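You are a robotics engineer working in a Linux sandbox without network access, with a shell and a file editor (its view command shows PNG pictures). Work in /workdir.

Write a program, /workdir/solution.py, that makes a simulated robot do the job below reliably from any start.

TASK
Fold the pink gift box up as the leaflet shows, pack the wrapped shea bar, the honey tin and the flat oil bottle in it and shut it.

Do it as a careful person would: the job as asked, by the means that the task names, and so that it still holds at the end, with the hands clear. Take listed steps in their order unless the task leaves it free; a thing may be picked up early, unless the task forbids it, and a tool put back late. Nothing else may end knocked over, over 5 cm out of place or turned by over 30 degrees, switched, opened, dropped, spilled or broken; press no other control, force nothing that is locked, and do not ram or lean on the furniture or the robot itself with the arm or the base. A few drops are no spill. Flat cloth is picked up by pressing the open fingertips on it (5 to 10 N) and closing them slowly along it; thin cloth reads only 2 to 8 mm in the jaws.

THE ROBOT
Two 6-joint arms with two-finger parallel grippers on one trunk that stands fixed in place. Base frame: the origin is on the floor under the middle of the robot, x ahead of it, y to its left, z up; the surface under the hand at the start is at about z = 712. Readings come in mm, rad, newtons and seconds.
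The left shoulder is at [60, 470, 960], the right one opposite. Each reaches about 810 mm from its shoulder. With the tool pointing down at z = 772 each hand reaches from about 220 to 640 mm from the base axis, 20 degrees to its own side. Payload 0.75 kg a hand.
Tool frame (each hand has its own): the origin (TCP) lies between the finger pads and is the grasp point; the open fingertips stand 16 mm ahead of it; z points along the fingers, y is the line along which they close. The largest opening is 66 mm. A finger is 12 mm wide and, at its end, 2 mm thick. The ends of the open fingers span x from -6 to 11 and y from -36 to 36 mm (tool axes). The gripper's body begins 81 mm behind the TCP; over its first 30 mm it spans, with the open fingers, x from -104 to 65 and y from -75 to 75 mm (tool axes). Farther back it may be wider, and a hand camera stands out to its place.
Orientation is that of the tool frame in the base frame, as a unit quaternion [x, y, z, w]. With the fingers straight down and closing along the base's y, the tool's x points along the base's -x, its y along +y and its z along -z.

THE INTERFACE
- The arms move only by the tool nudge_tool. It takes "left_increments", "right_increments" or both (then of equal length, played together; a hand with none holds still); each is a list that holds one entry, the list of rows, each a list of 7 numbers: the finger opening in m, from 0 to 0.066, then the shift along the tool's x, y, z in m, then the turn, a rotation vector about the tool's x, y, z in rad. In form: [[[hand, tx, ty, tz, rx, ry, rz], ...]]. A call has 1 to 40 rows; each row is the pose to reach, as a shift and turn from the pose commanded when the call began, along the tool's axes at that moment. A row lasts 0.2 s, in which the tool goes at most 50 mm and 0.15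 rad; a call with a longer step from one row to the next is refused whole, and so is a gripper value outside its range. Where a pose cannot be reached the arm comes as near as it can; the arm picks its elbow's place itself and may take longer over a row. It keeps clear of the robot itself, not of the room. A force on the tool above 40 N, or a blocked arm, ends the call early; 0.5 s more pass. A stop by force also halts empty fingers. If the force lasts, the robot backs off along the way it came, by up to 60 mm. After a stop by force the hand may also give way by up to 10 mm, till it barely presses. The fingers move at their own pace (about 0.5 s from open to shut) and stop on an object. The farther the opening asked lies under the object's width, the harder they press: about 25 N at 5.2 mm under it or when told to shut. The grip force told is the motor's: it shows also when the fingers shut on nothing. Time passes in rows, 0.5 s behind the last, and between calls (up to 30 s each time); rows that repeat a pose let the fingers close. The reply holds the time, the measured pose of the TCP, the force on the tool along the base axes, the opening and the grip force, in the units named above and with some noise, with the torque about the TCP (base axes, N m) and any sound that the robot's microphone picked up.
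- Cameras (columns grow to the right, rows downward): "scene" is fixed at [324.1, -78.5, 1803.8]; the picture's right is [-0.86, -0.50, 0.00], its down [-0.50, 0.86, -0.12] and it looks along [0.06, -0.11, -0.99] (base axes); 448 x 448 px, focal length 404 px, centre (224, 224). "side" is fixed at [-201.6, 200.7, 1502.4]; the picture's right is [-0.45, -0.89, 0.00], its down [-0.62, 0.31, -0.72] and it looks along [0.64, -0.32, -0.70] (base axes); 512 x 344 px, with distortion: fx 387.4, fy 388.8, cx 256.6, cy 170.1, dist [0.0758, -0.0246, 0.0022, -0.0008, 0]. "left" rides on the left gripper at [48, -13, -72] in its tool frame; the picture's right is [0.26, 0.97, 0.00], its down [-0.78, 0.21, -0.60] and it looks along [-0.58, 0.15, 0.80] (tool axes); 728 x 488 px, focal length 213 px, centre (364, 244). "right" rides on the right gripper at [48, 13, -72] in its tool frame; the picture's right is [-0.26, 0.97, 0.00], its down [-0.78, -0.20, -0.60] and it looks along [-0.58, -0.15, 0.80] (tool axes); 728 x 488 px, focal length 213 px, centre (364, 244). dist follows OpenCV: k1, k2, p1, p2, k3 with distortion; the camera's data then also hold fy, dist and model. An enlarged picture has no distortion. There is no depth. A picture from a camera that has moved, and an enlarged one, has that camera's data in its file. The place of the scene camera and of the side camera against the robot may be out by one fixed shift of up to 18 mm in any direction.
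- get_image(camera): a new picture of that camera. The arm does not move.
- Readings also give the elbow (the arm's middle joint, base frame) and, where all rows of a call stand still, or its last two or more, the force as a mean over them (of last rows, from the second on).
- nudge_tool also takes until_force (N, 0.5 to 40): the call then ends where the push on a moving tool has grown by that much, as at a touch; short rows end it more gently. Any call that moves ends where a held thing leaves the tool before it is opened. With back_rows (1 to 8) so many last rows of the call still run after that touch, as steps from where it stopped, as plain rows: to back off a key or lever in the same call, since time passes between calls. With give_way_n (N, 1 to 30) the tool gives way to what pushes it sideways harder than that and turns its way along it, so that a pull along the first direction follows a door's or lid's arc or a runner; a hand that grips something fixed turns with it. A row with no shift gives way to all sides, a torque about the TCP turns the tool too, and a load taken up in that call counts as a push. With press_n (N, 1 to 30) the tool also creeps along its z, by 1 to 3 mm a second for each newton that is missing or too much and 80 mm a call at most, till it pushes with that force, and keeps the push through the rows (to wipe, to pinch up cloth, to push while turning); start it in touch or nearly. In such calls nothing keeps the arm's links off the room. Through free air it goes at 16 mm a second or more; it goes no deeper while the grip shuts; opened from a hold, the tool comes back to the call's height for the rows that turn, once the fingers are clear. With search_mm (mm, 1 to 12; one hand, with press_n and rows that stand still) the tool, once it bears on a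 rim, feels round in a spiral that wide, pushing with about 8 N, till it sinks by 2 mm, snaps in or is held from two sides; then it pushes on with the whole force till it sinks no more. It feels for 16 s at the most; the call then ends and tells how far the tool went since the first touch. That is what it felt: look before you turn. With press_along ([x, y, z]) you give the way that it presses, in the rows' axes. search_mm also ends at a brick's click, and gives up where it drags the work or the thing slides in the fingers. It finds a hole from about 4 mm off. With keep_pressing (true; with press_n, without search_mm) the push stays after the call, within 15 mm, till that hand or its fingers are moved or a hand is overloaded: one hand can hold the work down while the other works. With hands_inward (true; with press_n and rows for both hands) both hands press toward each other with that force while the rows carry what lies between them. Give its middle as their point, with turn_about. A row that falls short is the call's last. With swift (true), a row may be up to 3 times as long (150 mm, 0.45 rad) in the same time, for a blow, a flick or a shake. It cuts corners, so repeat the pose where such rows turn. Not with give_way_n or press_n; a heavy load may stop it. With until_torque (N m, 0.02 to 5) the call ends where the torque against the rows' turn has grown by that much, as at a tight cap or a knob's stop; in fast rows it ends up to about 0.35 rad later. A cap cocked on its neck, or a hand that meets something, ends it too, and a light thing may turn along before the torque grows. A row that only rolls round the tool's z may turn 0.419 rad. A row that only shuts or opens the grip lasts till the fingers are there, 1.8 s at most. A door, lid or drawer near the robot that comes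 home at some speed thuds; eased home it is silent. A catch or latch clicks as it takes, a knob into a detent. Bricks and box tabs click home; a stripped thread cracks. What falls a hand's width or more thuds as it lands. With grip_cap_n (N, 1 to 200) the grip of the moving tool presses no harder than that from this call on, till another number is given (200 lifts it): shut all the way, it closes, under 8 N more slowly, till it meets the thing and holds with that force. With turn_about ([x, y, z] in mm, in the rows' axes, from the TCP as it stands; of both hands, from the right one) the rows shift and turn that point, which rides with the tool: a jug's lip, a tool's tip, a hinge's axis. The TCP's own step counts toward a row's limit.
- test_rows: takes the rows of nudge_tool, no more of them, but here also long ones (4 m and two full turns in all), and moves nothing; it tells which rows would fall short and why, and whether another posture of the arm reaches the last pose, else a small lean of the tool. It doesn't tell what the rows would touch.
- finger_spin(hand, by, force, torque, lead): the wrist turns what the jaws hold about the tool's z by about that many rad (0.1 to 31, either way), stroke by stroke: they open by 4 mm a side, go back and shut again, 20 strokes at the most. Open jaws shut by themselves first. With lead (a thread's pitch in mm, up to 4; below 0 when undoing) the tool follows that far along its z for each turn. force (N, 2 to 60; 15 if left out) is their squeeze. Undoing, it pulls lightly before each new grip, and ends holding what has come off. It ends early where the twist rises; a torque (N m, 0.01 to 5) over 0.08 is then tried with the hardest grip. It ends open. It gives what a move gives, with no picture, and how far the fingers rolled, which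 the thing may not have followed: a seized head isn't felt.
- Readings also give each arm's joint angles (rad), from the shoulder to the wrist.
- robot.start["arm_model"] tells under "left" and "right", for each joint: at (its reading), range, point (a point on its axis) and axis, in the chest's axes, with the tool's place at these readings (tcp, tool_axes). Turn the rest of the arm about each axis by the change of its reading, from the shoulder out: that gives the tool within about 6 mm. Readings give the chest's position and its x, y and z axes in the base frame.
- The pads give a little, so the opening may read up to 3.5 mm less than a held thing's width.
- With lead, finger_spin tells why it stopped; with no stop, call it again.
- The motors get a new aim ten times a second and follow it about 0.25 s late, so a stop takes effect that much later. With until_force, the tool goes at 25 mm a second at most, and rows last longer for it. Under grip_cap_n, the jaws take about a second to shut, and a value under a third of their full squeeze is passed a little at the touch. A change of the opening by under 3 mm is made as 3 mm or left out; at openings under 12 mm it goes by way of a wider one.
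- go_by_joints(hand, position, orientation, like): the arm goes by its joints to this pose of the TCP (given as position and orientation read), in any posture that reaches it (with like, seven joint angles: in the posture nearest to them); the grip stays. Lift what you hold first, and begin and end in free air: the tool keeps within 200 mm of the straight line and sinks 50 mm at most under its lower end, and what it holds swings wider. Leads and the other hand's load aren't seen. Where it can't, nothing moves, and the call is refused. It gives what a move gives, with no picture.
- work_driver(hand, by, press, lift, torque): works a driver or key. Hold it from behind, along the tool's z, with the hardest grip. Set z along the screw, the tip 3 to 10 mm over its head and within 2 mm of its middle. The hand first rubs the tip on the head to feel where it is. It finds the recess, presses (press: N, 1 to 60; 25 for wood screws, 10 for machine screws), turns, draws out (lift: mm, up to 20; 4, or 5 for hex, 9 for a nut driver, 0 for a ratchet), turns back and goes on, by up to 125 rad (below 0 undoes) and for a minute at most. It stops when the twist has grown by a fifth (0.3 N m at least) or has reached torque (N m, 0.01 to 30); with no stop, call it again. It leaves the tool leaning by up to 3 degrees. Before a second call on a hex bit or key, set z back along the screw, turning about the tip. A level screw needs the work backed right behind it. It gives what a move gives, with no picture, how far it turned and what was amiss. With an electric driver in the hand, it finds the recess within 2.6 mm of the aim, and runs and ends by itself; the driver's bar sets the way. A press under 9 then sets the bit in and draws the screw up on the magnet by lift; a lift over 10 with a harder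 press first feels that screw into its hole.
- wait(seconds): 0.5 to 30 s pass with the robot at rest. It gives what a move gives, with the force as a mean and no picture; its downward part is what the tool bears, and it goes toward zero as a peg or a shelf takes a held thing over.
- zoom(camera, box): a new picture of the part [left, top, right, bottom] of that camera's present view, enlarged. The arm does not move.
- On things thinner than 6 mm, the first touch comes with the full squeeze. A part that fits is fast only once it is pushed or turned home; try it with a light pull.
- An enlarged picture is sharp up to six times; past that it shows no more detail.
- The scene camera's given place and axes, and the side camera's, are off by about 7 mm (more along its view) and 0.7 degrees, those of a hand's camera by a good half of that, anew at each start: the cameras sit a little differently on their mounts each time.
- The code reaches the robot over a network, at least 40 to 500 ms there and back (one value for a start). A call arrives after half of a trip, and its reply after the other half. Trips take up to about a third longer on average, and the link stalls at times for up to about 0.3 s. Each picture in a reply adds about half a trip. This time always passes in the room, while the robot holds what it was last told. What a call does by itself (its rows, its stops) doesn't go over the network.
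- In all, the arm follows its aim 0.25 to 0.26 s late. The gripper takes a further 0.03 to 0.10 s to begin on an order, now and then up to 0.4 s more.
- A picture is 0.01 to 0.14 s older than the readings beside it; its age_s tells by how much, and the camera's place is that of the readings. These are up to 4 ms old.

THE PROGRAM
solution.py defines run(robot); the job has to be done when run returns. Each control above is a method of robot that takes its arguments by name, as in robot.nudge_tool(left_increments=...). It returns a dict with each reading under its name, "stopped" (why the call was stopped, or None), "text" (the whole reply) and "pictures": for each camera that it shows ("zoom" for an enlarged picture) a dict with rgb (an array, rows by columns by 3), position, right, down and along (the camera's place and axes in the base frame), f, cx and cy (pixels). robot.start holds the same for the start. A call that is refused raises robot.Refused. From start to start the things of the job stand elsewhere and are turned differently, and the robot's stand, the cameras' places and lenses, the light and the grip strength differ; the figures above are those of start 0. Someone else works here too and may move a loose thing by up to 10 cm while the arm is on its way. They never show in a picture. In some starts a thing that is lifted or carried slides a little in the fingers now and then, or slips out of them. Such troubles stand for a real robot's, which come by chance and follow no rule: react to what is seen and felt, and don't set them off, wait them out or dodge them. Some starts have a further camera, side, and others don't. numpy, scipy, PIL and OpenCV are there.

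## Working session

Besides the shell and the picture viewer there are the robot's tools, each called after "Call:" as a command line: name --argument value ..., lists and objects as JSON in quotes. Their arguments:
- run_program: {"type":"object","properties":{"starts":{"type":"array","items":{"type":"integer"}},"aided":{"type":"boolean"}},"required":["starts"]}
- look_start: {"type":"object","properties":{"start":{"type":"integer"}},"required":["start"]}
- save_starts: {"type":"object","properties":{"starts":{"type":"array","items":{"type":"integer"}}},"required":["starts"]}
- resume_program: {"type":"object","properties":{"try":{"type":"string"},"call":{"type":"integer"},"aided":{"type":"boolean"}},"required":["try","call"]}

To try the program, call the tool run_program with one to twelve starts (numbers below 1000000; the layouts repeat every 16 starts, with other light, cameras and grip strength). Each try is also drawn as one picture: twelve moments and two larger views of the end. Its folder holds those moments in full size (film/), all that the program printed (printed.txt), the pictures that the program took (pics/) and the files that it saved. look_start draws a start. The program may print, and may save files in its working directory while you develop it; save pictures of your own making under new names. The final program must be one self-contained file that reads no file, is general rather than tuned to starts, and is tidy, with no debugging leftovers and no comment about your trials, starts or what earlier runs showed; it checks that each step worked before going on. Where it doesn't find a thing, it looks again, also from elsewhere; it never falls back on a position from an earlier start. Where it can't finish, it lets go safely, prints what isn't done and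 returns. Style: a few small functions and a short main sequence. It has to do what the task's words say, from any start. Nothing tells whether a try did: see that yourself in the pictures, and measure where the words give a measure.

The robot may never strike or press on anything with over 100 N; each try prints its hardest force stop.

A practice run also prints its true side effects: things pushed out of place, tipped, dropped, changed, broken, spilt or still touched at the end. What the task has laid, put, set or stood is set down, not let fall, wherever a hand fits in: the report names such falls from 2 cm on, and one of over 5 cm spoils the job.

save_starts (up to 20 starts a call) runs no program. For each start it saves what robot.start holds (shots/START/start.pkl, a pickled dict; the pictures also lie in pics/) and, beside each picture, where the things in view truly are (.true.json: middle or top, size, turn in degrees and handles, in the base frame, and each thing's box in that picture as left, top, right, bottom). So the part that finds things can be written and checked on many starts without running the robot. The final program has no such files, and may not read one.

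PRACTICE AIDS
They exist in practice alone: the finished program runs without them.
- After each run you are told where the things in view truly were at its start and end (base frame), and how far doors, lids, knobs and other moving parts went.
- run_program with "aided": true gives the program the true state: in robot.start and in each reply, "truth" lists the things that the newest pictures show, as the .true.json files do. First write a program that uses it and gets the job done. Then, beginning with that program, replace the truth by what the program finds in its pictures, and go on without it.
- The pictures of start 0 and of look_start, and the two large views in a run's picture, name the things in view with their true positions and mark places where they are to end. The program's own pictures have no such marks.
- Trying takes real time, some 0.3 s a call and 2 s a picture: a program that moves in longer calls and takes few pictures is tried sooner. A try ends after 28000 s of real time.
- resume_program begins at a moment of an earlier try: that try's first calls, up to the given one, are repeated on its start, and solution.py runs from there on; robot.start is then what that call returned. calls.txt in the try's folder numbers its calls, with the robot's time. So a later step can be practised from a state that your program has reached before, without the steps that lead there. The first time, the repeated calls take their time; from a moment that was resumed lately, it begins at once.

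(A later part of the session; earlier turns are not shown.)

Call:
run_program --starts '[124,125,126,127,128,129,130,131,132,133]'

```text
start 124: the program ran to its end; ended at 2487 s after 925 calls; force stops 1, the hardest at 40 N; side effects: none; picture: runs/104_start124/film.png
truly, at the start (base frame, mm): pink gift box middle [285.0, -49.0, 713.0], turned 142.0 degrees; wrapped shea bar middle [629.0, 103.0, 722.0], turned 57.0 degrees; pink gift box inside top [284.0, -51.0, 715.0], turned 142.0 degrees; honey tin middle [326.0, 203.0, 722.0], turned -168.0 degrees; flat oil bottle middle [518.0, 197.0, 721.0], turned -112.0 degrees; blue dish middle [346.0, 320.0, 719.0], turned 0.0 degrees; pink gift box left side middle [372.0, -118.0, 713.0], turned to -0.0 degrees (shut 90.0, open 0.0); pink gift box left front ear middle [433.0, -41.0, 713.0], turned to -0.0 degrees (shut 90.0, open 0.0); pink gift box inner wall middle [379.0, 68.0, 713.0], turned to -0.0 degrees (shut 90.0, open 0.0); pink gift box right front ear middle [259.0, 96.0, 713.0], turned to -0.0 degrees (shut 90.0, open 0.0); pink gift box front wall middle [345.0, 26.0, 713.0], turned to -0.0 degrees (shut 90.0, open 0.0); pink gift box left back ear middle [313.0, -193.0, 713.0], turned to 0.0 degrees (shut 90.0, open 0.0); pink gift box wall top middle [362.0, 47.0, 713.0], turned to -0.0 degrees (shut 90.0, open 0.0); pink gift box back wall middle [226.0, -124.0, 713.0], turned to -0.0 degrees (shut 90.0, open 0.0); white bowl middle [406.0, 450.0, 744.0], turned 0.0 degrees; beeswax candle middle [246.0, 435.0, 732.0], turned 0.0 degrees
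truly, at the end (base frame, mm): pink gift box middle [385.0, -19.0, 713.0], turned 175.0 degrees; wrapped shea bar middle [342.0, -45.0, 725.0], turned 87.0 degrees; pink gift box inside top [385.0, -20.0, 715.0], turned 175.0 degrees; honey tin middle [383.0, 9.0, 725.0], turned -119.0 degrees; flat oil bottle middle [424.0, -49.0, 724.0], turned 175.0 degrees; beeswax candle middle [246.0, 435.0, 732.0], turned 0.0 degrees; red candle cup middle [246.0, 515.0, 727.0], turned 0.0 degrees; white bowl middle [406.0, 450.0, 744.0], turned 0.0 degrees; blue dish middle [346.0, 320.0, 719.0], turned 0.0 degrees; leaflet middle [560.0, -543.0, 845.0], turned -164.0 degrees; warmer base middle [396.0, 640.0, 722.0], turned -90.0 degrees; copper spoon middle [246.0, 658.0, 720.0], turned 90.0 degrees; pink gift box right back ear middle [320.0, -82.0, 738.0], turned to 89.5 degrees (shut 90.0, open 0.0); pink gift box back wall middle [379.0, -90.0, 738.0], turned to 89.3 degrees (shut 90.0, open 0.0); pink gift box right front ear middle [333.0, 54.0, 738.0], turned to 89.6 degrees (shut 90.0, open 0.0); pink gift box left back ear middle [439.0, -92.0, 738.0], turned to 89.5 degrees (shut 90.0, open 0.0)
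truly, parts that move: pink gift box left side turns from 90 (shut) to 0 (open) degrees: -0 at the start, -0 to 142.3 on the way, 89.2 at the end; pink gift box left front ear turns from 90 (shut) to 0 (open) degrees: -0 at the start, -17 to 150.2 on the way, 89.6 at the end; pink gift box inner wall turns from 90 (shut) to 0 (open) degrees: -0 at the start, -0 to 124.3 on the way, 94 at the end; pink gift box right front ear turns from 90 (shut) to 0 (open) degrees: -0 at the start, -29.7 to 155.4 on the way, 89.6 at the end; pink gift box front wall turns from 90 (shut) to 0 (open) degrees: -0 at the start, -1.4 to 90.6 on the way, 89.4 at the end; pink gift box left back ear turns from 90 (shut) to 0 (open) degrees: 0 at the start, -16.9 to 148.7 on the way, 89.5 at the end; pink gift box wall top turns from 90 (shut) to 0 (open) degrees: -0 at the start, -0.3 to 88.5 on the way, 85.1 at the end; pink gift box back wall turns from 90 (shut) to 0 (open) degrees: -0 at the start, -7.4 to 90.5 on the way, 89.3 at the end
Trouble locking the front wall: stopped in row 2 (left hand): the force on the tool passed its limit at 40 N (the readings are from after the stop); the commanded pose is now the measured one
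The box is folded, packed and shut.

start 125: the program ran to its end; ended at 2750 s after 1035 calls; force stops 0; side effects: none; picture: runs/104_start125/film.png
truly, at the start (base frame, mm): pink gift box middle [337.0, -132.0, 713.0], turned -147.0 degrees; wrapped shea bar middle [593.0, 91.0, 722.0], turned -87.0 degrees; pink gift box inside top [338.0, -134.0, 715.0], turned -147.0 degrees; honey tin middle [468.0, 29.0, 722.0], turned 45.0 degrees; flat oil bottle middle [499.0, 124.0, 721.0], turned 51.0 degrees; pink gift box lid middle [438.0, -289.0, 713.0], turned to -0.0 degrees (shut 90.0, open 0.0); pink gift box back wall middle [389.0, -213.0, 713.0], turned to -0.0 degrees (shut 90.0, open 0.0); pink gift box right lid wing middle [355.0, -346.0, 713.0], turned to 0.0 degrees (shut 90.0, open 0.0); pink gift box left lid wing middle [523.0, -237.0, 713.0], turned to 0.0 degrees (shut 90.0, open 0.0); pink gift box right back ear middle [295.0, -272.0, 713.0], turned to 0.0 degrees (shut 90.0, open 0.0); pink gift box lid flap middle [484.0, -361.0, 713.0], turned to 0.0 degrees (shut 90.0, open 0.0); pink gift box left back ear middle [481.0, -153.0, 713.0], turned to 0.0 degrees (shut 90.0, open 0.0); pink gift box right side middle [244.0, -192.0, 713.0], turned to 0.0 degrees (shut 90.0, open 0.0); pink gift box left side middle [430.0, -72.0, 713.0], turned to 0.0 degrees (shut 90.0, open 0.0); pink gift box left front ear middle [377.0, 9.0, 713.0], turned to -0.0 degrees (shut 90.0, open 0.0); pink gift box front wall middle [285.0, -52.0, 713.0], turned to -0.0 degrees (shut 90.0, open 0.0)
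truly, at the end (base frame, mm): pink gift box middle [381.0, -8.0, 713.0], turned 176.0 degrees; wrapped shea bar middle [342.0, -39.0, 725.0], turned -93.0 degrees; pink gift box inside top [381.0, -10.0, 715.0], turned 176.0 degrees; honey tin middle [378.0, 17.0, 725.0], turned 36.0 degrees; flat oil bottle middle [423.0, -37.0, 724.0], turned 177.0 degrees; beeswax candle middle [296.0, 385.0, 732.0], turned 0.0 degrees; red candle cup middle [296.0, 465.0, 727.0], turned 0.0 degrees; white bowl middle [456.0, 400.0, 744.0], turned 0.0 degrees; blue dish middle [396.0, 270.0, 719.0], turned 0.0 degrees; copper spoon middle [296.0, 608.0, 720.0], turned 90.0 degrees; leaflet middle [523.0, -592.0, 845.0], turned -163.0 degrees; warmer base middle [446.0, 590.0, 722.0], turned -90.0 degrees; pink gift box right back ear middle [317.0, -73.0, 738.0], turned to 89.5 degrees (shut 90.0, open 0.0); pink gift box back wall middle [377.0, -80.0, 738.0], turned to 89.5 degrees (shut 90.0, open 0.0); pink gift box wall top middle [386.0, 60.0, 762.0], turned to 83.0 degrees (shut 90.0, open 0.0)
truly, parts that move: pink gift box lid turns from 90 (shut) to 0 (open) degrees: -0 at the start, -2 to 91.5 on the way, 91.5 at the end; pink gift box back wall turns from 90 (shut) to 0 (open) degrees: -0 at the start, -3.1 to 90.6 on the way, 89.5 at the end; pink gift box right lid wing turns from 90 (shut) to 0 (open) degrees: 0 at the start, 0 to 161.3 on the way, 88.3 at the end; pink gift box left lid wing turns from 90 (shut) to 0 (open) degrees: 0 at the start, 0 to 160.8 on the way, 90 at the end; pink gift box right back ear turns from 90 (shut) to 0 (open) degrees: 0 at the start, -22.3 to 151.9 on the way, 89.5 at the end; pink gift box lid flap turns from 90 (shut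) to 0 (open) degrees: 0 at the start, -14.3 to 139.3 on the way, 88.7 at the end; pink gift box left back ear turns from 90 (shut) to 0 (open) degrees: 0 at the start, -16.9 to 149.9 on the way, 89.5 at the end; pink gift box right side turns from 90 (shut) to 0 (open) degrees: 0 at the start, 0 to 144.5 on the way, 89.2 at the end
Trouble bending the lid's wings and flap in: a flap does not stay up
The box is folded, packed and shut.

start 126: the program ran to its end; ended at 2454 s after 1005 calls; force stops 0; side effects: none; picture: runs/104_start126/film.png
truly, at the start (base frame, mm): pink gift box middle [375.0, -56.0, 713.0], turned 153.0 degrees; wrapped shea bar middle [595.0, 45.0, 722.0], turned 18.0 degrees; pink gift box inside top [374.0, -57.0, 715.0], turned 153.0 degrees; honey tin middle [291.0, 159.0, 722.0], turned -103.0 degrees; flat oil bottle middle [553.0, 188.0, 721.0], turned 66.0 degrees; pink gift box back wall middle [331.0, -141.0, 713.0], turned to -0.0 degrees (shut 90.0, open 0.0); pink gift box right side middle [277.0, -5.0, 713.0], turned to 0.0 degrees (shut 90.0, open 0.0); pink gift box right back ear middle [233.0, -90.0, 713.0], turned to 0.0 degrees (shut 90.0, open 0.0); pink gift box left side middle [473.0, -106.0, 713.0], turned to 0.0 degrees (shut 90.0, open 0.0); pink gift box left back ear middle [430.0, -191.0, 713.0], turned to 0.0 degrees (shut 90.0, open 0.0); blue dish middle [346.0, 270.0, 719.0], turned 0.0 degrees; pink gift box lid middle [290.0, -222.0, 713.0], turned to -0.0 degrees (shut 90.0, open 0.0); pink gift box front wall middle [419.0, 29.0, 713.0], turned to -0.0 degrees (shut 90.0, open 0.0); pink gift box right lid wing middle [200.0, -179.0, 713.0], turned to 0.0 degrees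 (shut 90.0, open 0.0); pink gift box wall top middle [431.0, 54.0, 713.0], turned to -0.0 degrees (shut 90.0, open 0.0); pink gift box right front ear middle [321.0, 81.0, 713.0], turned to -0.0 degrees (shut 90.0, open 0.0)
truly, at the end (base frame, mm): pink gift box middle [374.0, -10.0, 713.0], turned -180.0 degrees; wrapped shea bar middle [336.0, -37.0, 725.0], turned -90.0 degrees; pink gift box inside top [374.0, -12.0, 715.0], turned -180.0 degrees; honey tin middle [375.0, 19.0, 725.0], turned -43.0 degrees; flat oil bottle middle [420.0, -33.0, 724.0], turned -1.0 degrees; beeswax candle middle [246.0, 385.0, 732.0], turned 0.0 degrees; red candle cup middle [246.0, 465.0, 727.0], turned 0.0 degrees; white bowl middle [406.0, 400.0, 744.0], turned 0.0 degrees; blue dish middle [346.0, 270.0, 719.0], turned 0.0 degrees; copper spoon middle [246.0, 608.0, 720.0], turned 90.0 degrees; warmer base middle [396.0, 590.0, 722.0], turned -90.0 degrees; leaflet middle [520.0, -620.0, 845.0], turned -167.0 degrees; pink gift box right back ear middle [314.0, -79.0, 738.0], turned to 89.4 degrees (shut 90.0, open 0.0); pink gift box back wall middle [374.0, -83.0, 738.0], turned to 87.2 degrees (shut 90.0, open 0.0); pink gift box wall top middle [374.0, 59.0, 762.0], turned to 85.6 degrees (shut 90.0, open 0.0); pink gift box right front ear middle [316.0, 58.0, 738.0], turned to 89.6 degrees (shut 90.0, open 0.0)
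truly, parts that move: pink gift box back wall turns from 90 (shut) to 0 (open) degrees: -0 at the start, -1.3 to 90.6 on the way, 87.2 at the end; pink gift box right side turns from 90 (shut) to 0 (open) degrees: 0 at the start, 0 to 145.6 on the way, 89.2 at the end; pink gift box right back ear turns from 90 (shut) to 0 (open) degrees: 0 at the start, -25.8 to 150.5 on the way, 89.4 at the end; pink gift box left side turns from 90 (shut) to 0 (open) degrees: 0 at the start, 0 to 141.6 on the way, 89.2 at the end; pink gift box left back ear turns from 90 (shut) to 0 (open) degrees: 0 at the start, -14.7 to 151.5 on the way, 89.4 at the end; pink gift box lid turns from 90 (shut) to 0 (open) degrees: -0 at the start, -2 to 90.8 on the way, 90.8 at the end; pink gift box front wall turns from 90 (shut) to 0 (open) degrees: -0 at the start, -0.3 to 90.5 on the way, 89.4 at the end; pink gift box right lid wing turns from 90 (shut) to 0 (open) degrees: 0 at the start, 0 to 161.7 on the way, 88.3 at the end
The box is folded, packed and shut.

start 127: the program ran to its end; ended at 2503 s after 1051 calls; force stops 0; side effects: none; picture: runs/104_start127/film.png
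truly, at the start (base frame, mm): pink gift box middle [432.0, -93.0, 713.0], turned 178.0 degrees; wrapped shea bar middle [586.0, 116.0, 722.0], turned -154.0 degrees; pink gift box inside top [432.0, -94.0, 715.0], turned 178.0 degrees; honey tin middle [274.0, 125.0, 722.0], turned -2.0 degrees; flat oil bottle middle [470.0, 131.0, 721.0], turned 162.0 degrees; pink gift box right side middle [321.0, -88.0, 713.0], turned to 0.0 degrees (shut 90.0, open 0.0); blue dish middle [396.0, 270.0, 719.0], turned 0.0 degrees; pink gift box right back ear middle [317.0, -183.0, 713.0], turned to 0.0 degrees (shut 90.0, open 0.0); pink gift box right front ear middle [325.0, 9.0, 713.0], turned to -0.0 degrees (shut 90.0, open 0.0); pink gift box inner wall middle [438.0, 57.0, 713.0], turned to 0.0 degrees (shut 90.0, open 0.0); pink gift box back wall middle [428.0, -188.0, 713.0], turned to -0.0 degrees (shut 90.0, open 0.0); pink gift box wall top middle [437.0, 30.0, 713.0], turned to -0.0 degrees (shut 90.0, open 0.0); pink gift box front wall middle [436.0, 3.0, 713.0], turned to -0.0 degrees (shut 90.0, open 0.0); pink gift box right lid wing middle [324.0, -278.0, 713.0], turned to 0.0 degrees (shut 90.0, open 0.0); beeswax candle middle [296.0, 385.0, 732.0], turned 0.0 degrees; pink gift box lid middle [424.0, -279.0, 713.0], turned to -0.0 degrees (shut 90.0, open 0.0)
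truly, at the end (base frame, mm): pink gift box middle [380.0, -18.0, 713.0], turned 178.0 degrees; wrapped shea bar middle [337.0, -42.0, 725.0], turned 90.0 degrees; pink gift box inside top [380.0, -20.0, 715.0], turned 178.0 degrees; honey tin middle [377.0, 12.0, 725.0], turned 91.0 degrees; flat oil bottle middle [421.0, -45.0, 724.0], turned 178.0 degrees; beeswax candle middle [296.0, 385.0, 732.0], turned 0.0 degrees; red candle cup middle [296.0, 465.0, 727.0], turned 0.0 degrees; white bowl middle [456.0, 400.0, 744.0], turned 0.0 degrees; blue dish middle [396.0, 270.0, 719.0], turned 0.0 degrees; copper spoon middle [296.0, 608.0, 720.0], turned 90.0 degrees; warmer base middle [446.0, 590.0, 722.0], turned -90.0 degrees; leaflet middle [553.0, -608.0, 845.0], turned -171.0 degrees; pink gift box right back ear middle [318.0, -84.0, 738.0], turned to 89.4 degrees (shut 90.0, open 0.0); pink gift box back wall middle [377.0, -91.0, 738.0], turned to 87.3 degrees (shut 90.0, open 0.0); pink gift box wall top middle [383.0, 51.0, 762.0], turned to 86.1 degrees (shut 90.0, open 0.0); pink gift box right front ear middle [325.0, 53.0, 738.0], turned to 89.6 degrees (shut 90.0, open 0.0)
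truly, parts that move: pink gift box right side turns from 90 (shut) to 0 (open) degrees: 0 at the start, 0 to 146.3 on the way, 89.3 at the end; pink gift box right back ear turns from 90 (shut) to 0 (open) degrees: 0 at the start, -27.9 to 151.3 on the way, 89.4 at the end; pink gift box right front ear turns from 90 (shut) to 0 (open) degrees: -0 at the start, -27.9 to 154.5 on the way, 89.6 at the end; pink gift box inner wall turns from 90 (shut) to 0 (open) degrees: 0 at the start, 0 to 127.6 on the way, 93 at the end; pink gift box back wall turns from 90 (shut) to 0 (open) degrees: -0 at the start, -1.9 to 90.5 on the way, 87.3 at the end; pink gift box wall top turns from 90 (shut) to 0 (open) degrees: -0 at the start, -0.3 to 89.5 on the way, 86.1 at the end; pink gift box front wall turns from 90 (shut) to 0 (open) degrees: -0 at the start, -1 to 90.5 on the way, 89.4 at the end; pink gift box right lid wing turns from 90 (shut) to 0 (open) degrees: 0 at the start, 0 to 165.6 on the way, 90.2 at the end
Trouble packing the gifts: the wrapped shea bar is no longer where it was
The box is folded, packed and shut.

start 128: the program ran to its end; ended at 2449 s after 972 calls; force stops 0; side effects: none; picture: runs/104_start128/film.png
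truly, at the start (base frame, mm): pink gift box middle [268.0, -178.0, 713.0], turned -177.0 degrees; wrapped shea bar middle [585.0, -80.0, 722.0], turned 46.0 degrees; pink gift box inside top [268.0, -179.0, 715.0], turned -177.0 degrees; honey tin middle [344.0, 89.0, 722.0], turned 95.0 degrees; flat oil bottle middle [454.0, 18.0, 721.0], turned 121.0 degrees; pink gift box left back ear middle [383.0, -268.0, 713.0], turned to 0.0 degrees (shut 90.0, open 0.0); pink gift box left side middle [379.0, -172.0, 713.0], turned to 0.0 degrees (shut 90.0, open 0.0); blue dish middle [346.0, 220.0, 719.0], turned 0.0 degrees; pink gift box left lid wing middle [377.0, -362.0, 713.0], turned to 0.0 degrees (shut 90.0, open 0.0); pink gift box back wall middle [273.0, -273.0, 713.0], turned to -0.0 degrees (shut 90.0, open 0.0); pink gift box left front ear middle [374.0, -75.0, 713.0], turned to -0.0 degrees (shut 90.0, open 0.0); pink gift box lid middle [277.0, -364.0, 713.0], turned to -0.0 degrees (shut 90.0, open 0.0); white bowl middle [406.0, 350.0, 744.0], turned 0.0 degrees; pink gift box front wall middle [264.0, -82.0, 713.0], turned to -0.0 degrees (shut 90.0, open 0.0); pink gift box inner wall middle [261.0, -28.0, 713.0], turned to 0.0 degrees (shut 90.0, open 0.0); pink gift box wall top middle [262.0, -55.0, 713.0], turned to -0.0 degrees (shut 90.0, open 0.0)
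truly, at the end (base frame, mm): pink gift box middle [375.0, -19.0, 713.0], turned 175.0 degrees; wrapped shea bar middle [331.0, -46.0, 725.0], turned 85.0 degrees; pink gift box inside top [375.0, -21.0, 715.0], turned 175.0 degrees; honey tin middle [373.0, 10.0, 725.0], turned -148.0 degrees; flat oil bottle middle [414.0, -47.0, 724.0], turned 177.0 degrees; beeswax candle middle [246.0, 335.0, 732.0], turned 0.0 degrees; red candle cup middle [246.0, 415.0, 727.0], turned 0.0 degrees; white bowl middle [406.0, 350.0, 744.0], turned 0.0 degrees; warmer base middle [396.0, 540.0, 722.0], turned -90.0 degrees; blue dish middle [346.0, 220.0, 719.0], turned 0.0 degrees; leaflet middle [441.0, -645.0, 845.0], turned -164.0 degrees; pink gift box right back ear middle [310.0, -83.0, 738.0], turned to 89.4 degrees (shut 90.0, open 0.0); pink gift box back wall middle [369.0, -92.0, 738.0], turned to 87.4 degrees (shut 90.0, open 0.0); pink gift box left back ear middle [429.0, -92.0, 738.0], turned to 89.4 degrees (shut 90.0, open 0.0)
truly, parts that move: pink gift box left back ear turns from 90 (shut) to 0 (open) degrees: 0 at the start, -17.2 to 150.9 on the way, 89.4 at the end; pink gift box left side turns from 90 (shut) to 0 (open) degrees: 0 at the start, 0 to 142.4 on the way, 89.4 at the end; pink gift box left lid wing turns from 90 (shut) to 0 (open) degrees: 0 at the start, 0 to 163.5 on the way, 90 at the end; pink gift box back wall turns from 90 (shut) to 0 (open) degrees: -0 at the start, -3.1 to 90.6 on the way, 87.4 at the end; pink gift box left front ear turns from 90 (shut) to 0 (open) degrees: -0 at the start, -17.3 to 153.4 on the way, 89.6 at the end; pink gift box lid turns from 90 (shut) to 0 (open) degrees: -0 at the start, -1.8 to 93.1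 on the way, 93.1 at the end; pink gift box front wall turns from 90 (shut) to 0 (open) degrees: -0 at the start, -0.3 to 90.5 on the way, 89.4 at the end; pink gift box inner wall turns from 90 (shut) to 0 (open) degrees: 0 at the start, 0 to 125.6 on the way, 92.6 at the end
The box is folded, packed and shut.

start 129: the program ran to its end; ended at 2403 s after 948 calls; force stops 0; side effects: none; picture: runs/104_start129/film.png
truly, at the start (base frame, mm): pink gift box middle [341.0, -232.0, 713.0], turned -114.0 degrees; wrapped shea bar middle [492.0, -30.0, 722.0], turned 173.0 degrees; pink gift box inside top [342.0, -233.0, 715.0], turned -114.0 degrees; honey tin middle [327.0, 35.0, 722.0], turned -100.0 degrees; flat oil bottle middle [465.0, 92.0, 721.0], turned 133.0 degrees; blue dish middle [346.0, 220.0, 719.0], turned 0.0 degrees; pink gift box left front ear middle [297.0, -92.0, 713.0], turned to -0.0 degrees (shut 90.0, open 0.0); beeswax candle middle [246.0, 335.0, 732.0], turned 0.0 degrees; pink gift box back wall middle [428.0, -271.0, 713.0], turned to -0.0 degrees (shut 90.0, open 0.0); pink gift box left side middle [386.0, -131.0, 713.0], turned to 0.0 degrees (shut 90.0, open 0.0); white bowl middle [406.0, 350.0, 744.0], turned 0.0 degrees; pink gift box front wall middle [253.0, -193.0, 713.0], turned to -0.0 degrees (shut 90.0, open 0.0); pink gift box right side middle [296.0, -333.0, 713.0], turned to 0.0 degrees (shut 90.0, open 0.0); pink gift box left back ear middle [473.0, -170.0, 713.0], turned to 0.0 degrees (shut 90.0, open 0.0); pink gift box wall top middle [228.0, -182.0, 713.0], turned to -0.0 degrees (shut 90.0, open 0.0); pink gift box right back ear middle [383.0, -372.0, 713.0], turned to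 0.0 degrees (shut 90.0, open 0.0)
truly, at the end (base frame, mm): pink gift box middle [372.0, -9.0, 713.0], turned 176.0 degrees; wrapped shea bar middle [331.0, -28.0, 725.0], turned 85.0 degrees; pink gift box inside top [372.0, -10.0, 715.0], turned 176.0 degrees; honey tin middle [372.0, 18.0, 725.0], turned -37.0 degrees; flat oil bottle middle [410.0, -39.0, 724.0], turned -5.0 degrees; beeswax candle middle [246.0, 335.0, 732.0], turned 0.0 degrees; red candle cup middle [246.0, 415.0, 727.0], turned 0.0 degrees; white bowl middle [406.0, 350.0, 744.0], turned 0.0 degrees; copper spoon middle [246.0, 558.0, 720.0], turned 90.0 degrees; warmer base middle [396.0, 540.0, 722.0], turned -90.0 degrees; blue dish middle [346.0, 220.0, 719.0], turned 0.0 degrees; leaflet middle [486.0, -604.0, 845.0], turned -177.0 degrees; pink gift box right back ear middle [308.0, -73.0, 738.0], turned to 89.4 degrees (shut 90.0, open 0.0); pink gift box back wall middle [368.0, -81.0, 738.0], turned to 87.3 degrees (shut 90.0, open 0.0); pink gift box wall top middle [376.0, 60.0, 762.0], turned to 78.1 degrees (shut 90.0, open 0.0)
truly, parts that move: pink gift box left front ear turns from 90 (shut) to 0 (open) degrees: -0 at the start, -23 to 152.5 on the way, 89.6 at the end; pink gift box back wall turns from 90 (shut) to 0 (open) degrees: -0 at the start, -4.3 to 90.5 on the way, 87.3 at the end; pink gift box left side turns from 90 (shut) to 0 (open) degrees: 0 at the start, 0 to 144.5 on the way, 89.3 at the end; pink gift box front wall turns from 90 (shut) to 0 (open) degrees: -0 at the start, -0.9 to 90.5 on the way, 89.5 at the end; pink gift box right side turns from 90 (shut) to 0 (open) degrees: 0 at the start, 0 to 144.8 on the way, 89.3 at the end; pink gift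 box left back ear turns from 90 (shut) to 0 (open) degrees: 0 at the start, -23 to 149.6 on the way, 89.4 at the end; pink gift box wall top turns from 90 (shut) to 0 (open) degrees: -0 at the start, -0.3 to 88.9 on the way, 78.1 at the end; pink gift box right back ear turns from 90 (shut) to 0 (open) degrees: 0 at the start, -23.7 to 150 on the way, 89.4 at the end
The box is folded, packed and shut.

start 130: the program ran to its end; ended at 2328 s after 975 calls; force stops 1, the hardest at 40 N; side effects: none; picture: runs/104_start130/film.png
truly, at the start (base frame, mm): pink gift box middle [463.0, -35.0, 713.0], turned -170.0 degrees; wrapped shea bar middle [518.0, 186.0, 722.0], turned 138.0 degrees; pink gift box inside top [463.0, -36.0, 715.0], turned -170.0 degrees; honey tin middle [280.0, 159.0, 722.0], turned 118.0 degrees; flat oil bottle middle [364.0, 183.0, 721.0], turned -158.0 degrees; pink gift box right side middle [354.0, -53.0, 713.0], turned to 0.0 degrees (shut 90.0, open 0.0); pink gift box right front ear middle [338.0, 43.0, 713.0], turned to -0.0 degrees (shut 90.0, open 0.0); pink gift box right back ear middle [370.0, -147.0, 713.0], turned to 0.0 degrees (shut 90.0, open 0.0); pink gift box front wall middle [447.0, 60.0, 713.0], turned to -0.0 degrees (shut 90.0, open 0.0); pink gift box back wall middle [479.0, -129.0, 713.0], turned to -0.0 degrees (shut 90.0, open 0.0); pink gift box wall top middle [442.0, 87.0, 713.0], turned to -0.0 degrees (shut 90.0, open 0.0); pink gift box inner wall middle [438.0, 113.0, 713.0], turned to 0.0 degrees (shut 90.0, open 0.0); pink gift box right lid wing middle [396.0, -238.0, 713.0], turned to 0.0 degrees (shut 90.0, open 0.0); blue dish middle [396.0, 370.0, 719.0],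 turned 0.0 degrees; pink gift box left side middle [572.0, -16.0, 713.0], turned to 0.0 degrees (shut 90.0, open 0.0); pink gift box lid middle [494.0, -218.0, 713.0], turned to 0.0 degrees (shut 90.0, open 0.0)
truly, at the end (base frame, mm): pink gift box middle [376.0, -16.0, 713.0], turned 175.0 degrees; wrapped shea bar middle [332.0, -39.0, 725.0], turned -92.0 degrees; pink gift box inside top [376.0, -18.0, 715.0], turned 175.0 degrees; honey tin middle [374.0, 15.0, 725.0], turned -153.0 degrees; flat oil bottle middle [415.0, -44.0, 724.0], turned -4.0 degrees; beeswax candle middle [296.0, 485.0, 732.0], turned 0.0 degrees; blue dish middle [396.0, 370.0, 719.0], turned 0.0 degrees; red candle cup middle [296.0, 565.0, 727.0], turned 0.0 degrees; white bowl middle [456.0, 500.0, 744.0], turned 0.0 degrees; leaflet middle [611.0, -465.0, 845.0], turned -156.0 degrees; pink gift box right back ear middle [311.0, -79.0, 738.0], turned to 89.8 degrees (shut 90.0, open 0.0); pink gift box back wall middle [370.0, -87.0, 738.0], turned to 90.3 degrees (shut 90.0, open 0.0); copper spoon middle [296.0, 708.0, 720.0], turned 90.0 degrees; pink gift box right front ear middle [324.0, 57.0, 738.0], turned to 89.6 degrees (shut 90.0, open 0.0); pink gift box wall top middle [381.0, 52.0, 762.0], turned to 85.3 degrees (shut 90.0, open 0.0); pink gift box left back ear middle [430.0, -89.0, 738.0], turned to 89.8 degrees (shut 90.0, open 0.0)
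truly, parts that move: pink gift box right side turns from 90 (shut) to 0 (open) degrees: 0 at the start, 0 to 144.3 on the way, 89.2 at the end; pink gift box right front ear turns from 90 (shut) to 0 (open) degrees: -0 at the start, -22.3 to 154.4 on the way, 89.6 at the end; pink gift box right back ear turns from 90 (shut) to 0 (open) degrees: 0 at the start, -22.3 to 151.3 on the way, 89.8 at the end; pink gift box front wall turns from 90 (shut) to 0 (open) degrees: -0 at the start, -0.4 to 90.5 on the way, 89.4 at the end; pink gift box back wall turns from 90 (shut) to 0 (open) degrees: -0 at the start, -3.8 to 90.6 on the way, 90.3 at the end; pink gift box wall top turns from 90 (shut) to 0 (open) degrees: -0 at the start, -0.3 to 88.7 on the way, 85.3 at the end; pink gift box inner wall turns from 90 (shut) to 0 (open) degrees: 0 at the start, 0 to 125.6 on the way, 93.8 at the end; pink gift box right lid wing turns from 90 (shut) to 0 (open) degrees: 0 at the start, 0 to 160 on the way, 87.7 at the end
Trouble bending the lid's wings and flap in: stopped in row 11 (left hand): the force on the tool passed its limit at 40 N (the readings are from after the stop); the commanded pose is now the measured one
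The box is folded, packed and shut.

start 131: the program ran to its end; ended at 2242 s after 939 calls; force stops 0; side effects: none; picture: runs/104_start131/film.png
truly, at the start (base frame, mm): pink gift box middle [354.0, -92.0, 713.0], turned 180.0 degrees; wrapped shea bar middle [573.0, 36.0, 722.0], turned 21.0 degrees; pink gift box inside top [354.0, -93.0, 715.0], turned 180.0 degrees; honey tin middle [335.0, 146.0, 722.0], turned -177.0 degrees; flat oil bottle middle [488.0, 104.0, 721.0], turned 157.0 degrees; blue dish middle [346.0, 270.0, 719.0], turned 0.0 degrees; pink gift box inner wall middle [355.0, 59.0, 713.0], turned to 0.0 degrees (shut 90.0, open 0.0); pink gift box back wall middle [354.0, -187.0, 713.0], turned to -0.0 degrees (shut 90.0, open 0.0); pink gift box right side middle [243.0, -91.0, 713.0], turned to 0.0 degrees (shut 90.0, open 0.0); pink gift box right back ear middle [243.0, -186.0, 713.0], turned to 0.0 degrees (shut 90.0, open 0.0); white bowl middle [406.0, 400.0, 744.0], turned 0.0 degrees; pink gift box wall top middle [355.0, 32.0, 713.0], turned to -0.0 degrees (shut 90.0, open 0.0); beeswax candle middle [246.0, 385.0, 732.0], turned 0.0 degrees; pink gift box front wall middle [355.0, 4.0, 713.0], turned to -0.0 degrees (shut 90.0, open 0.0); pink gift box lid middle [353.0, -278.0, 713.0], turned to -0.0 degrees (shut 90.0, open 0.0); pink gift box left side middle [465.0, -92.0, 713.0], turned to 0.0 degrees (shut 90.0, open 0.0)
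truly, at the end (base frame, mm): pink gift box middle [371.0, -16.0, 713.0], turned 178.0 degrees; wrapped shea bar middle [328.0, -43.0, 725.0], turned -92.0 degrees; pink gift box inside top [371.0, -17.0, 715.0], turned 178.0 degrees; honey tin middle [368.0, 13.0, 725.0], turned 57.0 degrees; flat oil bottle middle [411.0, -43.0, 724.0], turned 178.0 degrees; beeswax candle middle [246.0, 385.0, 732.0], turned 0.0 degrees; red candle cup middle [246.0, 465.0, 727.0], turned 0.0 degrees; white bowl middle [406.0, 400.0, 744.0], turned 0.0 degrees; blue dish middle [346.0, 270.0, 719.0], turned 0.0 degrees; copper spoon middle [246.0, 608.0, 720.0], turned 90.0 degrees; leaflet middle [483.0, -609.0, 845.0], turned -171.0 degrees; warmer base middle [396.0, 590.0, 722.0], turned -90.0 degrees; pink gift box right back ear middle [309.0, -82.0, 738.0], turned to 89.4 degrees (shut 90.0, open 0.0); pink gift box back wall middle [369.0, -88.0, 738.0], turned to 87.1 degrees (shut 90.0, open 0.0); pink gift box wall top middle [374.0, 53.0, 762.0], turned to 86.7 degrees (shut 90.0, open 0.0)
truly, parts that move: pink gift box inner wall turns from 90 (shut) to 0 (open) degrees: 0 at the start, 0 to 130.9 on the way, 92.4 at the end; pink gift box back wall turns from 90 (shut) to 0 (open) degrees: -0 at the start, -3.5 to 90.6 on the way, 87.1 at the end; pink gift box right side turns from 90 (shut) to 0 (open) degrees: 0 at the start, 0 to 145.1 on the way, 89.1 at the end; pink gift box right back ear turns from 90 (shut) to 0 (open) degrees: 0 at the start, -24.6 to 149.6 on the way, 89.4 at the end; pink gift box wall top turns from 90 (shut) to 0 (open) degrees: -0 at the start, -0.3 to 90 on the way, 86.7 at the end; pink gift box front wall turns from 90 (shut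) to 0 (open) degrees: -0 at the start, -0.4 to 90.6 on the way, 89.4 at the end; pink gift box lid turns from 90 (shut) to 0 (open) degrees: -0 at the start, -2 to 89.9 on the way, 89.9 at the end; pink gift box left side turns from 90 (shut) to 0 (open) degrees: 0 at the start, 0 to 142.4 on the way, 89.1 at the end
The box is folded, packed and shut.

start 132: the program ran to its end; ended at 2266 s after 940 calls; force stops 0; side effects: none; picture: runs/104_start132/film.png
truly, at the start (base frame, mm): pink gift box middle [397.0, -73.0, 713.0], turned -144.0 degrees; wrapped shea bar middle [581.0, 112.0, 722.0], turned -85.0 degrees; pink gift box inside top [398.0, -74.0, 715.0], turned -144.0 degrees; honey tin middle [249.0, 153.0, 722.0], turned -113.0 degrees; flat oil bottle middle [379.0, 171.0, 721.0], turned 109.0 degrees; pink gift box left front ear middle [428.0, 71.0, 713.0], turned to -0.0 degrees (shut 90.0, open 0.0); pink gift box right front ear middle [250.0, -60.0, 713.0], turned to -0.0 degrees (shut 90.0, open 0.0); blue dish middle [346.0, 320.0, 719.0], turned 0.0 degrees; pink gift box inner wall middle [308.0, 48.0, 713.0], turned to 0.0 degrees (shut 90.0, open 0.0); pink gift box right side middle [308.0, -139.0, 713.0], turned to 0.0 degrees (shut 90.0, open 0.0); pink gift box front wall middle [340.0, 4.0, 713.0], turned to -0.0 degrees (shut 90.0, open 0.0); pink gift box wall top middle [324.0, 26.0, 713.0], turned to -0.0 degrees (shut 90.0, open 0.0); pink gift box right back ear middle [364.0, -215.0, 713.0], turned to 0.0 degrees (shut 90.0, open 0.0); pink gift box left side middle [486.0, -7.0, 713.0], turned to 0.0 degrees (shut 90.0, open 0.0); pink gift box back wall middle [454.0, -150.0, 713.0],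 turned to -0.0 degrees (shut 90.0, open 0.0); white bowl middle [406.0, 450.0, 744.0], turned 0.0 degrees
truly, at the end (base frame, mm): pink gift box middle [368.0, -8.0, 713.0], turned 178.0 degrees; wrapped shea bar middle [328.0, -35.0, 725.0], turned -92.0 degrees; pink gift box inside top [368.0, -10.0, 715.0], turned 178.0 degrees; honey tin middle [365.0, 24.0, 725.0], turned -21.0 degrees; flat oil bottle middle [407.0, -36.0, 724.0], turned -3.0 degrees; beeswax candle middle [246.0, 435.0, 732.0], turned 0.0 degrees; red candle cup middle [246.0, 515.0, 727.0], turned 0.0 degrees; white bowl middle [406.0, 450.0, 744.0], turned 0.0 degrees; blue dish middle [346.0, 320.0, 719.0], turned 0.0 degrees; copper spoon middle [246.0, 658.0, 720.0], turned 90.0 degrees; warmer base middle [396.0, 640.0, 722.0], turned -90.0 degrees; leaflet middle [573.0, -557.0, 845.0], turned -165.0 degrees; pink gift box right back ear middle [306.0, -75.0, 738.0], turned to 89.6 degrees (shut 90.0, open 0.0); pink gift box back wall middle [366.0, -80.0, 738.0], turned to 89.7 degrees (shut 90.0, open 0.0); pink gift box wall top middle [370.0, 60.0, 762.0], turned to 86.4 degrees (shut 90.0, open 0.0); pink gift box right front ear middle [313.0, 62.0, 738.0], turned to 89.6 degrees (shut 90.0, open 0.0)
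truly, parts that move: pink gift box left front ear turns from 90 (shut) to 0 (open) degrees: -0 at the start, -22.2 to 152.6 on the way, 89.6 at the end; pink gift box right front ear turns from 90 (shut) to 0 (open) degrees: -0 at the start, -23.4 to 155.1 on the way, 89.6 at the end; pink gift box inner wall turns from 90 (shut) to 0 (open) degrees: 0 at the start, 0 to 130.1 on the way, 92.7 at the end; pink gift box right side turns from 90 (shut) to 0 (open) degrees: 0 at the start, 0 to 145 on the way, 89.2 at the end; pink gift box front wall turns from 90 (shut) to 0 (open) degrees: -0 at the start, -0.2 to 90.6 on the way, 89.4 at the end; pink gift box wall top turns from 90 (shut) to 0 (open) degrees: -0 at the start, -0.3 to 89.6 on the way, 86.4 at the end; pink gift box right back ear turns from 90 (shut) to 0 (open) degrees: 0 at the start, -23.4 to 153.2 on the way, 89.6 at the end; pink gift box left side turns from 90 (shut) to 0 (open) degrees: 0 at the start, 0 to 144.2 on the way, 89.2 at the end
The box is folded, packed and shut.

start 133: the program ran to its end; ended at 3435 s after 1259 calls; force stops 0; side effects: none; picture: runs/104_start133/film.png
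truly, at the start (base frame, mm): pink gift box middle [469.0, -172.0, 713.0], turned -174.0 degrees; wrapped shea bar middle [427.0, 109.0, 722.0], turned 54.0 degrees; pink gift box inside top [469.0, -173.0, 715.0], turned -174.0 degrees; honey tin middle [339.0, 54.0, 722.0], turned -173.0 degrees; flat oil bottle middle [513.0, 140.0, 721.0], turned 146.0 degrees; pink gift box right front ear middle [349.0, -87.0, 713.0], turned to -0.0 degrees (shut 90.0, open 0.0); pink gift box right side middle [359.0, -183.0, 713.0], turned to 0.0 degrees (shut 90.0, open 0.0); blue dish middle [346.0, 270.0, 719.0], turned 0.0 degrees; pink gift box front wall middle [459.0, -77.0, 713.0], turned to -0.0 degrees (shut 90.0, open 0.0); pink gift box inner wall middle [453.0, -23.0, 713.0], turned to 0.0 degrees (shut 90.0, open 0.0); pink gift box wall top middle [456.0, -49.0, 713.0], turned to -0.0 degrees (shut 90.0, open 0.0); pink gift box right back ear middle [369.0, -278.0, 713.0], turned to 0.0 degrees (shut 90.0, open 0.0); pink gift box back wall middle [479.0, -267.0, 713.0], turned to -0.0 degrees (shut 90.0, open 0.0); beeswax candle middle [246.0, 385.0, 732.0], turned 0.0 degrees; white bowl middle [406.0, 400.0, 744.0], turned 0.0 degrees; pink gift box left front ear middle [569.0, -63.0, 713.0], turned to -0.0 degrees (shut 90.0, open 0.0)
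truly, at the end (base frame, mm): pink gift box middle [384.0, -33.0, 713.0], turned 179.0 degrees; wrapped shea bar middle [341.0, -58.0, 725.0], turned 87.0 degrees; pink gift box inside top [384.0, -35.0, 715.0], turned 179.0 degrees; honey tin middle [385.0, 4.0, 725.0], turned -20.0 degrees; flat oil bottle middle [425.0, -60.0, 724.0], turned -3.0 degrees; beeswax candle middle [246.0, 385.0, 732.0], turned 0.0 degrees; red candle cup middle [246.0, 465.0, 727.0], turned 0.0 degrees; white bowl middle [406.0, 400.0, 744.0], turned 0.0 degrees; pink gift box lid flap middle [383.0, -94.0, 894.0], turned to 36.3 degrees (shut 90.0, open 0.0); pink gift box right lid wing middle [300.0, -101.0, 815.0], turned to 87.6 degrees (shut 90.0, open 0.0); pink gift box lid middle [382.0, -122.0, 816.0], turned to 51.3 degrees (shut 90.0, open 0.0); blue dish middle [346.0, 270.0, 719.0], turned 0.0 degrees; copper spoon middle [246.0, 608.0, 720.0], turned 90.0 degrees; warmer base middle [396.0, 590.0, 722.0], turned -90.0 degrees; pink gift box left lid wing middle [465.0, -106.0, 815.0], turned to 89.8 degrees (shut 90.0, open 0.0); pink gift box right back ear middle [323.0, -101.0, 738.0], turned to 86.2 degrees (shut 90.0, open 0.0)
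truly, parts that move: pink gift box right front ear turns from 90 (shut) to 0 (open) degrees: -0 at the start, -21.2 to 152.6 on the way, 89.6 at the end; pink gift box right side turns from 90 (shut) to 0 (open) degrees: 0 at the start, 0 to 143.8 on the way, 89.1 at the end; pink gift box front wall turns from 90 (shut) to 0 (open) degrees: -0 at the start, -0.7 to 90.7 on the way, 89.5 at the end; pink gift box inner wall turns from 90 (shut) to 0 (open) degrees: 0 at the start, 0 to 128.5 on the way, 97.3 at the end; pink gift box wall top turns from 90 (shut) to 0 (open) degrees: -0 at the start, -0.4 to 88.4 on the way, 81.7 at the end; pink gift box right back ear turns from 90 (shut) to 0 (open) degrees: 0 at the start, -21.1 to 148.8 on the way, 86.2 at the end; pink gift box back wall turns from 90 (shut) to 0 (open) degrees: -0 at the start, -1.6 to 90.6 on the way, 50.2 at the end; pink gift box left front ear turns from 90 (shut) to 0 (open) degrees: -0 at the start, -17.4 to 153.6 on the way, 89.6 at the end
Trouble shutting the lid: the lid has sprung open
Trouble shutting the lid: the lid has sprung open
Trouble shutting the lid: the lid has sprung open
Trouble shutting the lid: the lid has sprung open
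Trouble shutting the lid: the lid has sprung open
Trouble shutting the lid: the lid has sprung open
Not done: shutting the lid
```

```bash
cd /workdir; cat dev/ends.py; python3 dev/ends.py 104; ls runs/104_start133 runs/104_start133/film; wc -l runs/104_start133/calls.txt; head -5 runs/104_start133/calls.txt
```

```text
import sys,glob,os,json
import numpy as np
from PIL import Image, ImageDraw
run=sys.argv[1]
dirs=sorted(glob.glob(f'runs/{run}_start*'))
tiles=[]
for d in dirs:
    ps=sorted(glob.glob(d+'/pics/*_right.png'),key=lambda p:int(os.path.basename(p).split('_')[0]))[-2:]
    for p in ps:
        im=Image.open(p).convert('RGB'); a=np.asarray(im).astype(float)+8
        red=np.log(a[...,0]/a[...,1]); blue=np.log(a[...,2]/a[...,1])
        m=(np.minimum(red+blue,1.3*red)>0.2)&(a[...,0]>80)
        m[300:]=0
        ys,xs=np.nonzero(m); cx,cy=np.median(xs),np.median(ys)
        t=im.crop((int(cx-130),int(cy-90),int(cx+130),int(cy+90))).resize((390,270),Image.LANCZOS)
        ImageDraw.Draw(t).text((3,3),d.split('_')[-1]+' '+os.path.basename(p),fill=(255,255,0))
        tiles.append(t)
cols=4
W=Image.new('RGB',(390*cols,270*((len(tiles)+cols-1)//cols)))
for i,t in enumerate(tiles): W.paste(t,(390*(i%cols),270*(i//cols)))
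W.save('/tmp/m.png')
runs/104_start133:
calls.txt
film
film.png
pics
printed.txt
solution.py

runs/104_start133/film:
00_0s.png
01_65s.png
02_170s.png
03_281s.png
04_555s.png
05_854s.png
06_1167s.png
07_1446s.png
08_1989s.png
09_2450s.png
10_3183s.png
11_3435s.png
1259 runs/104_start133/calls.txt
1 7.2 s nudge_tool
2 8.2 s go_by_joints
3 9.4 s nudge_tool
4 16.7 s nudge_tool
5 17.7 s go_by_joints
```

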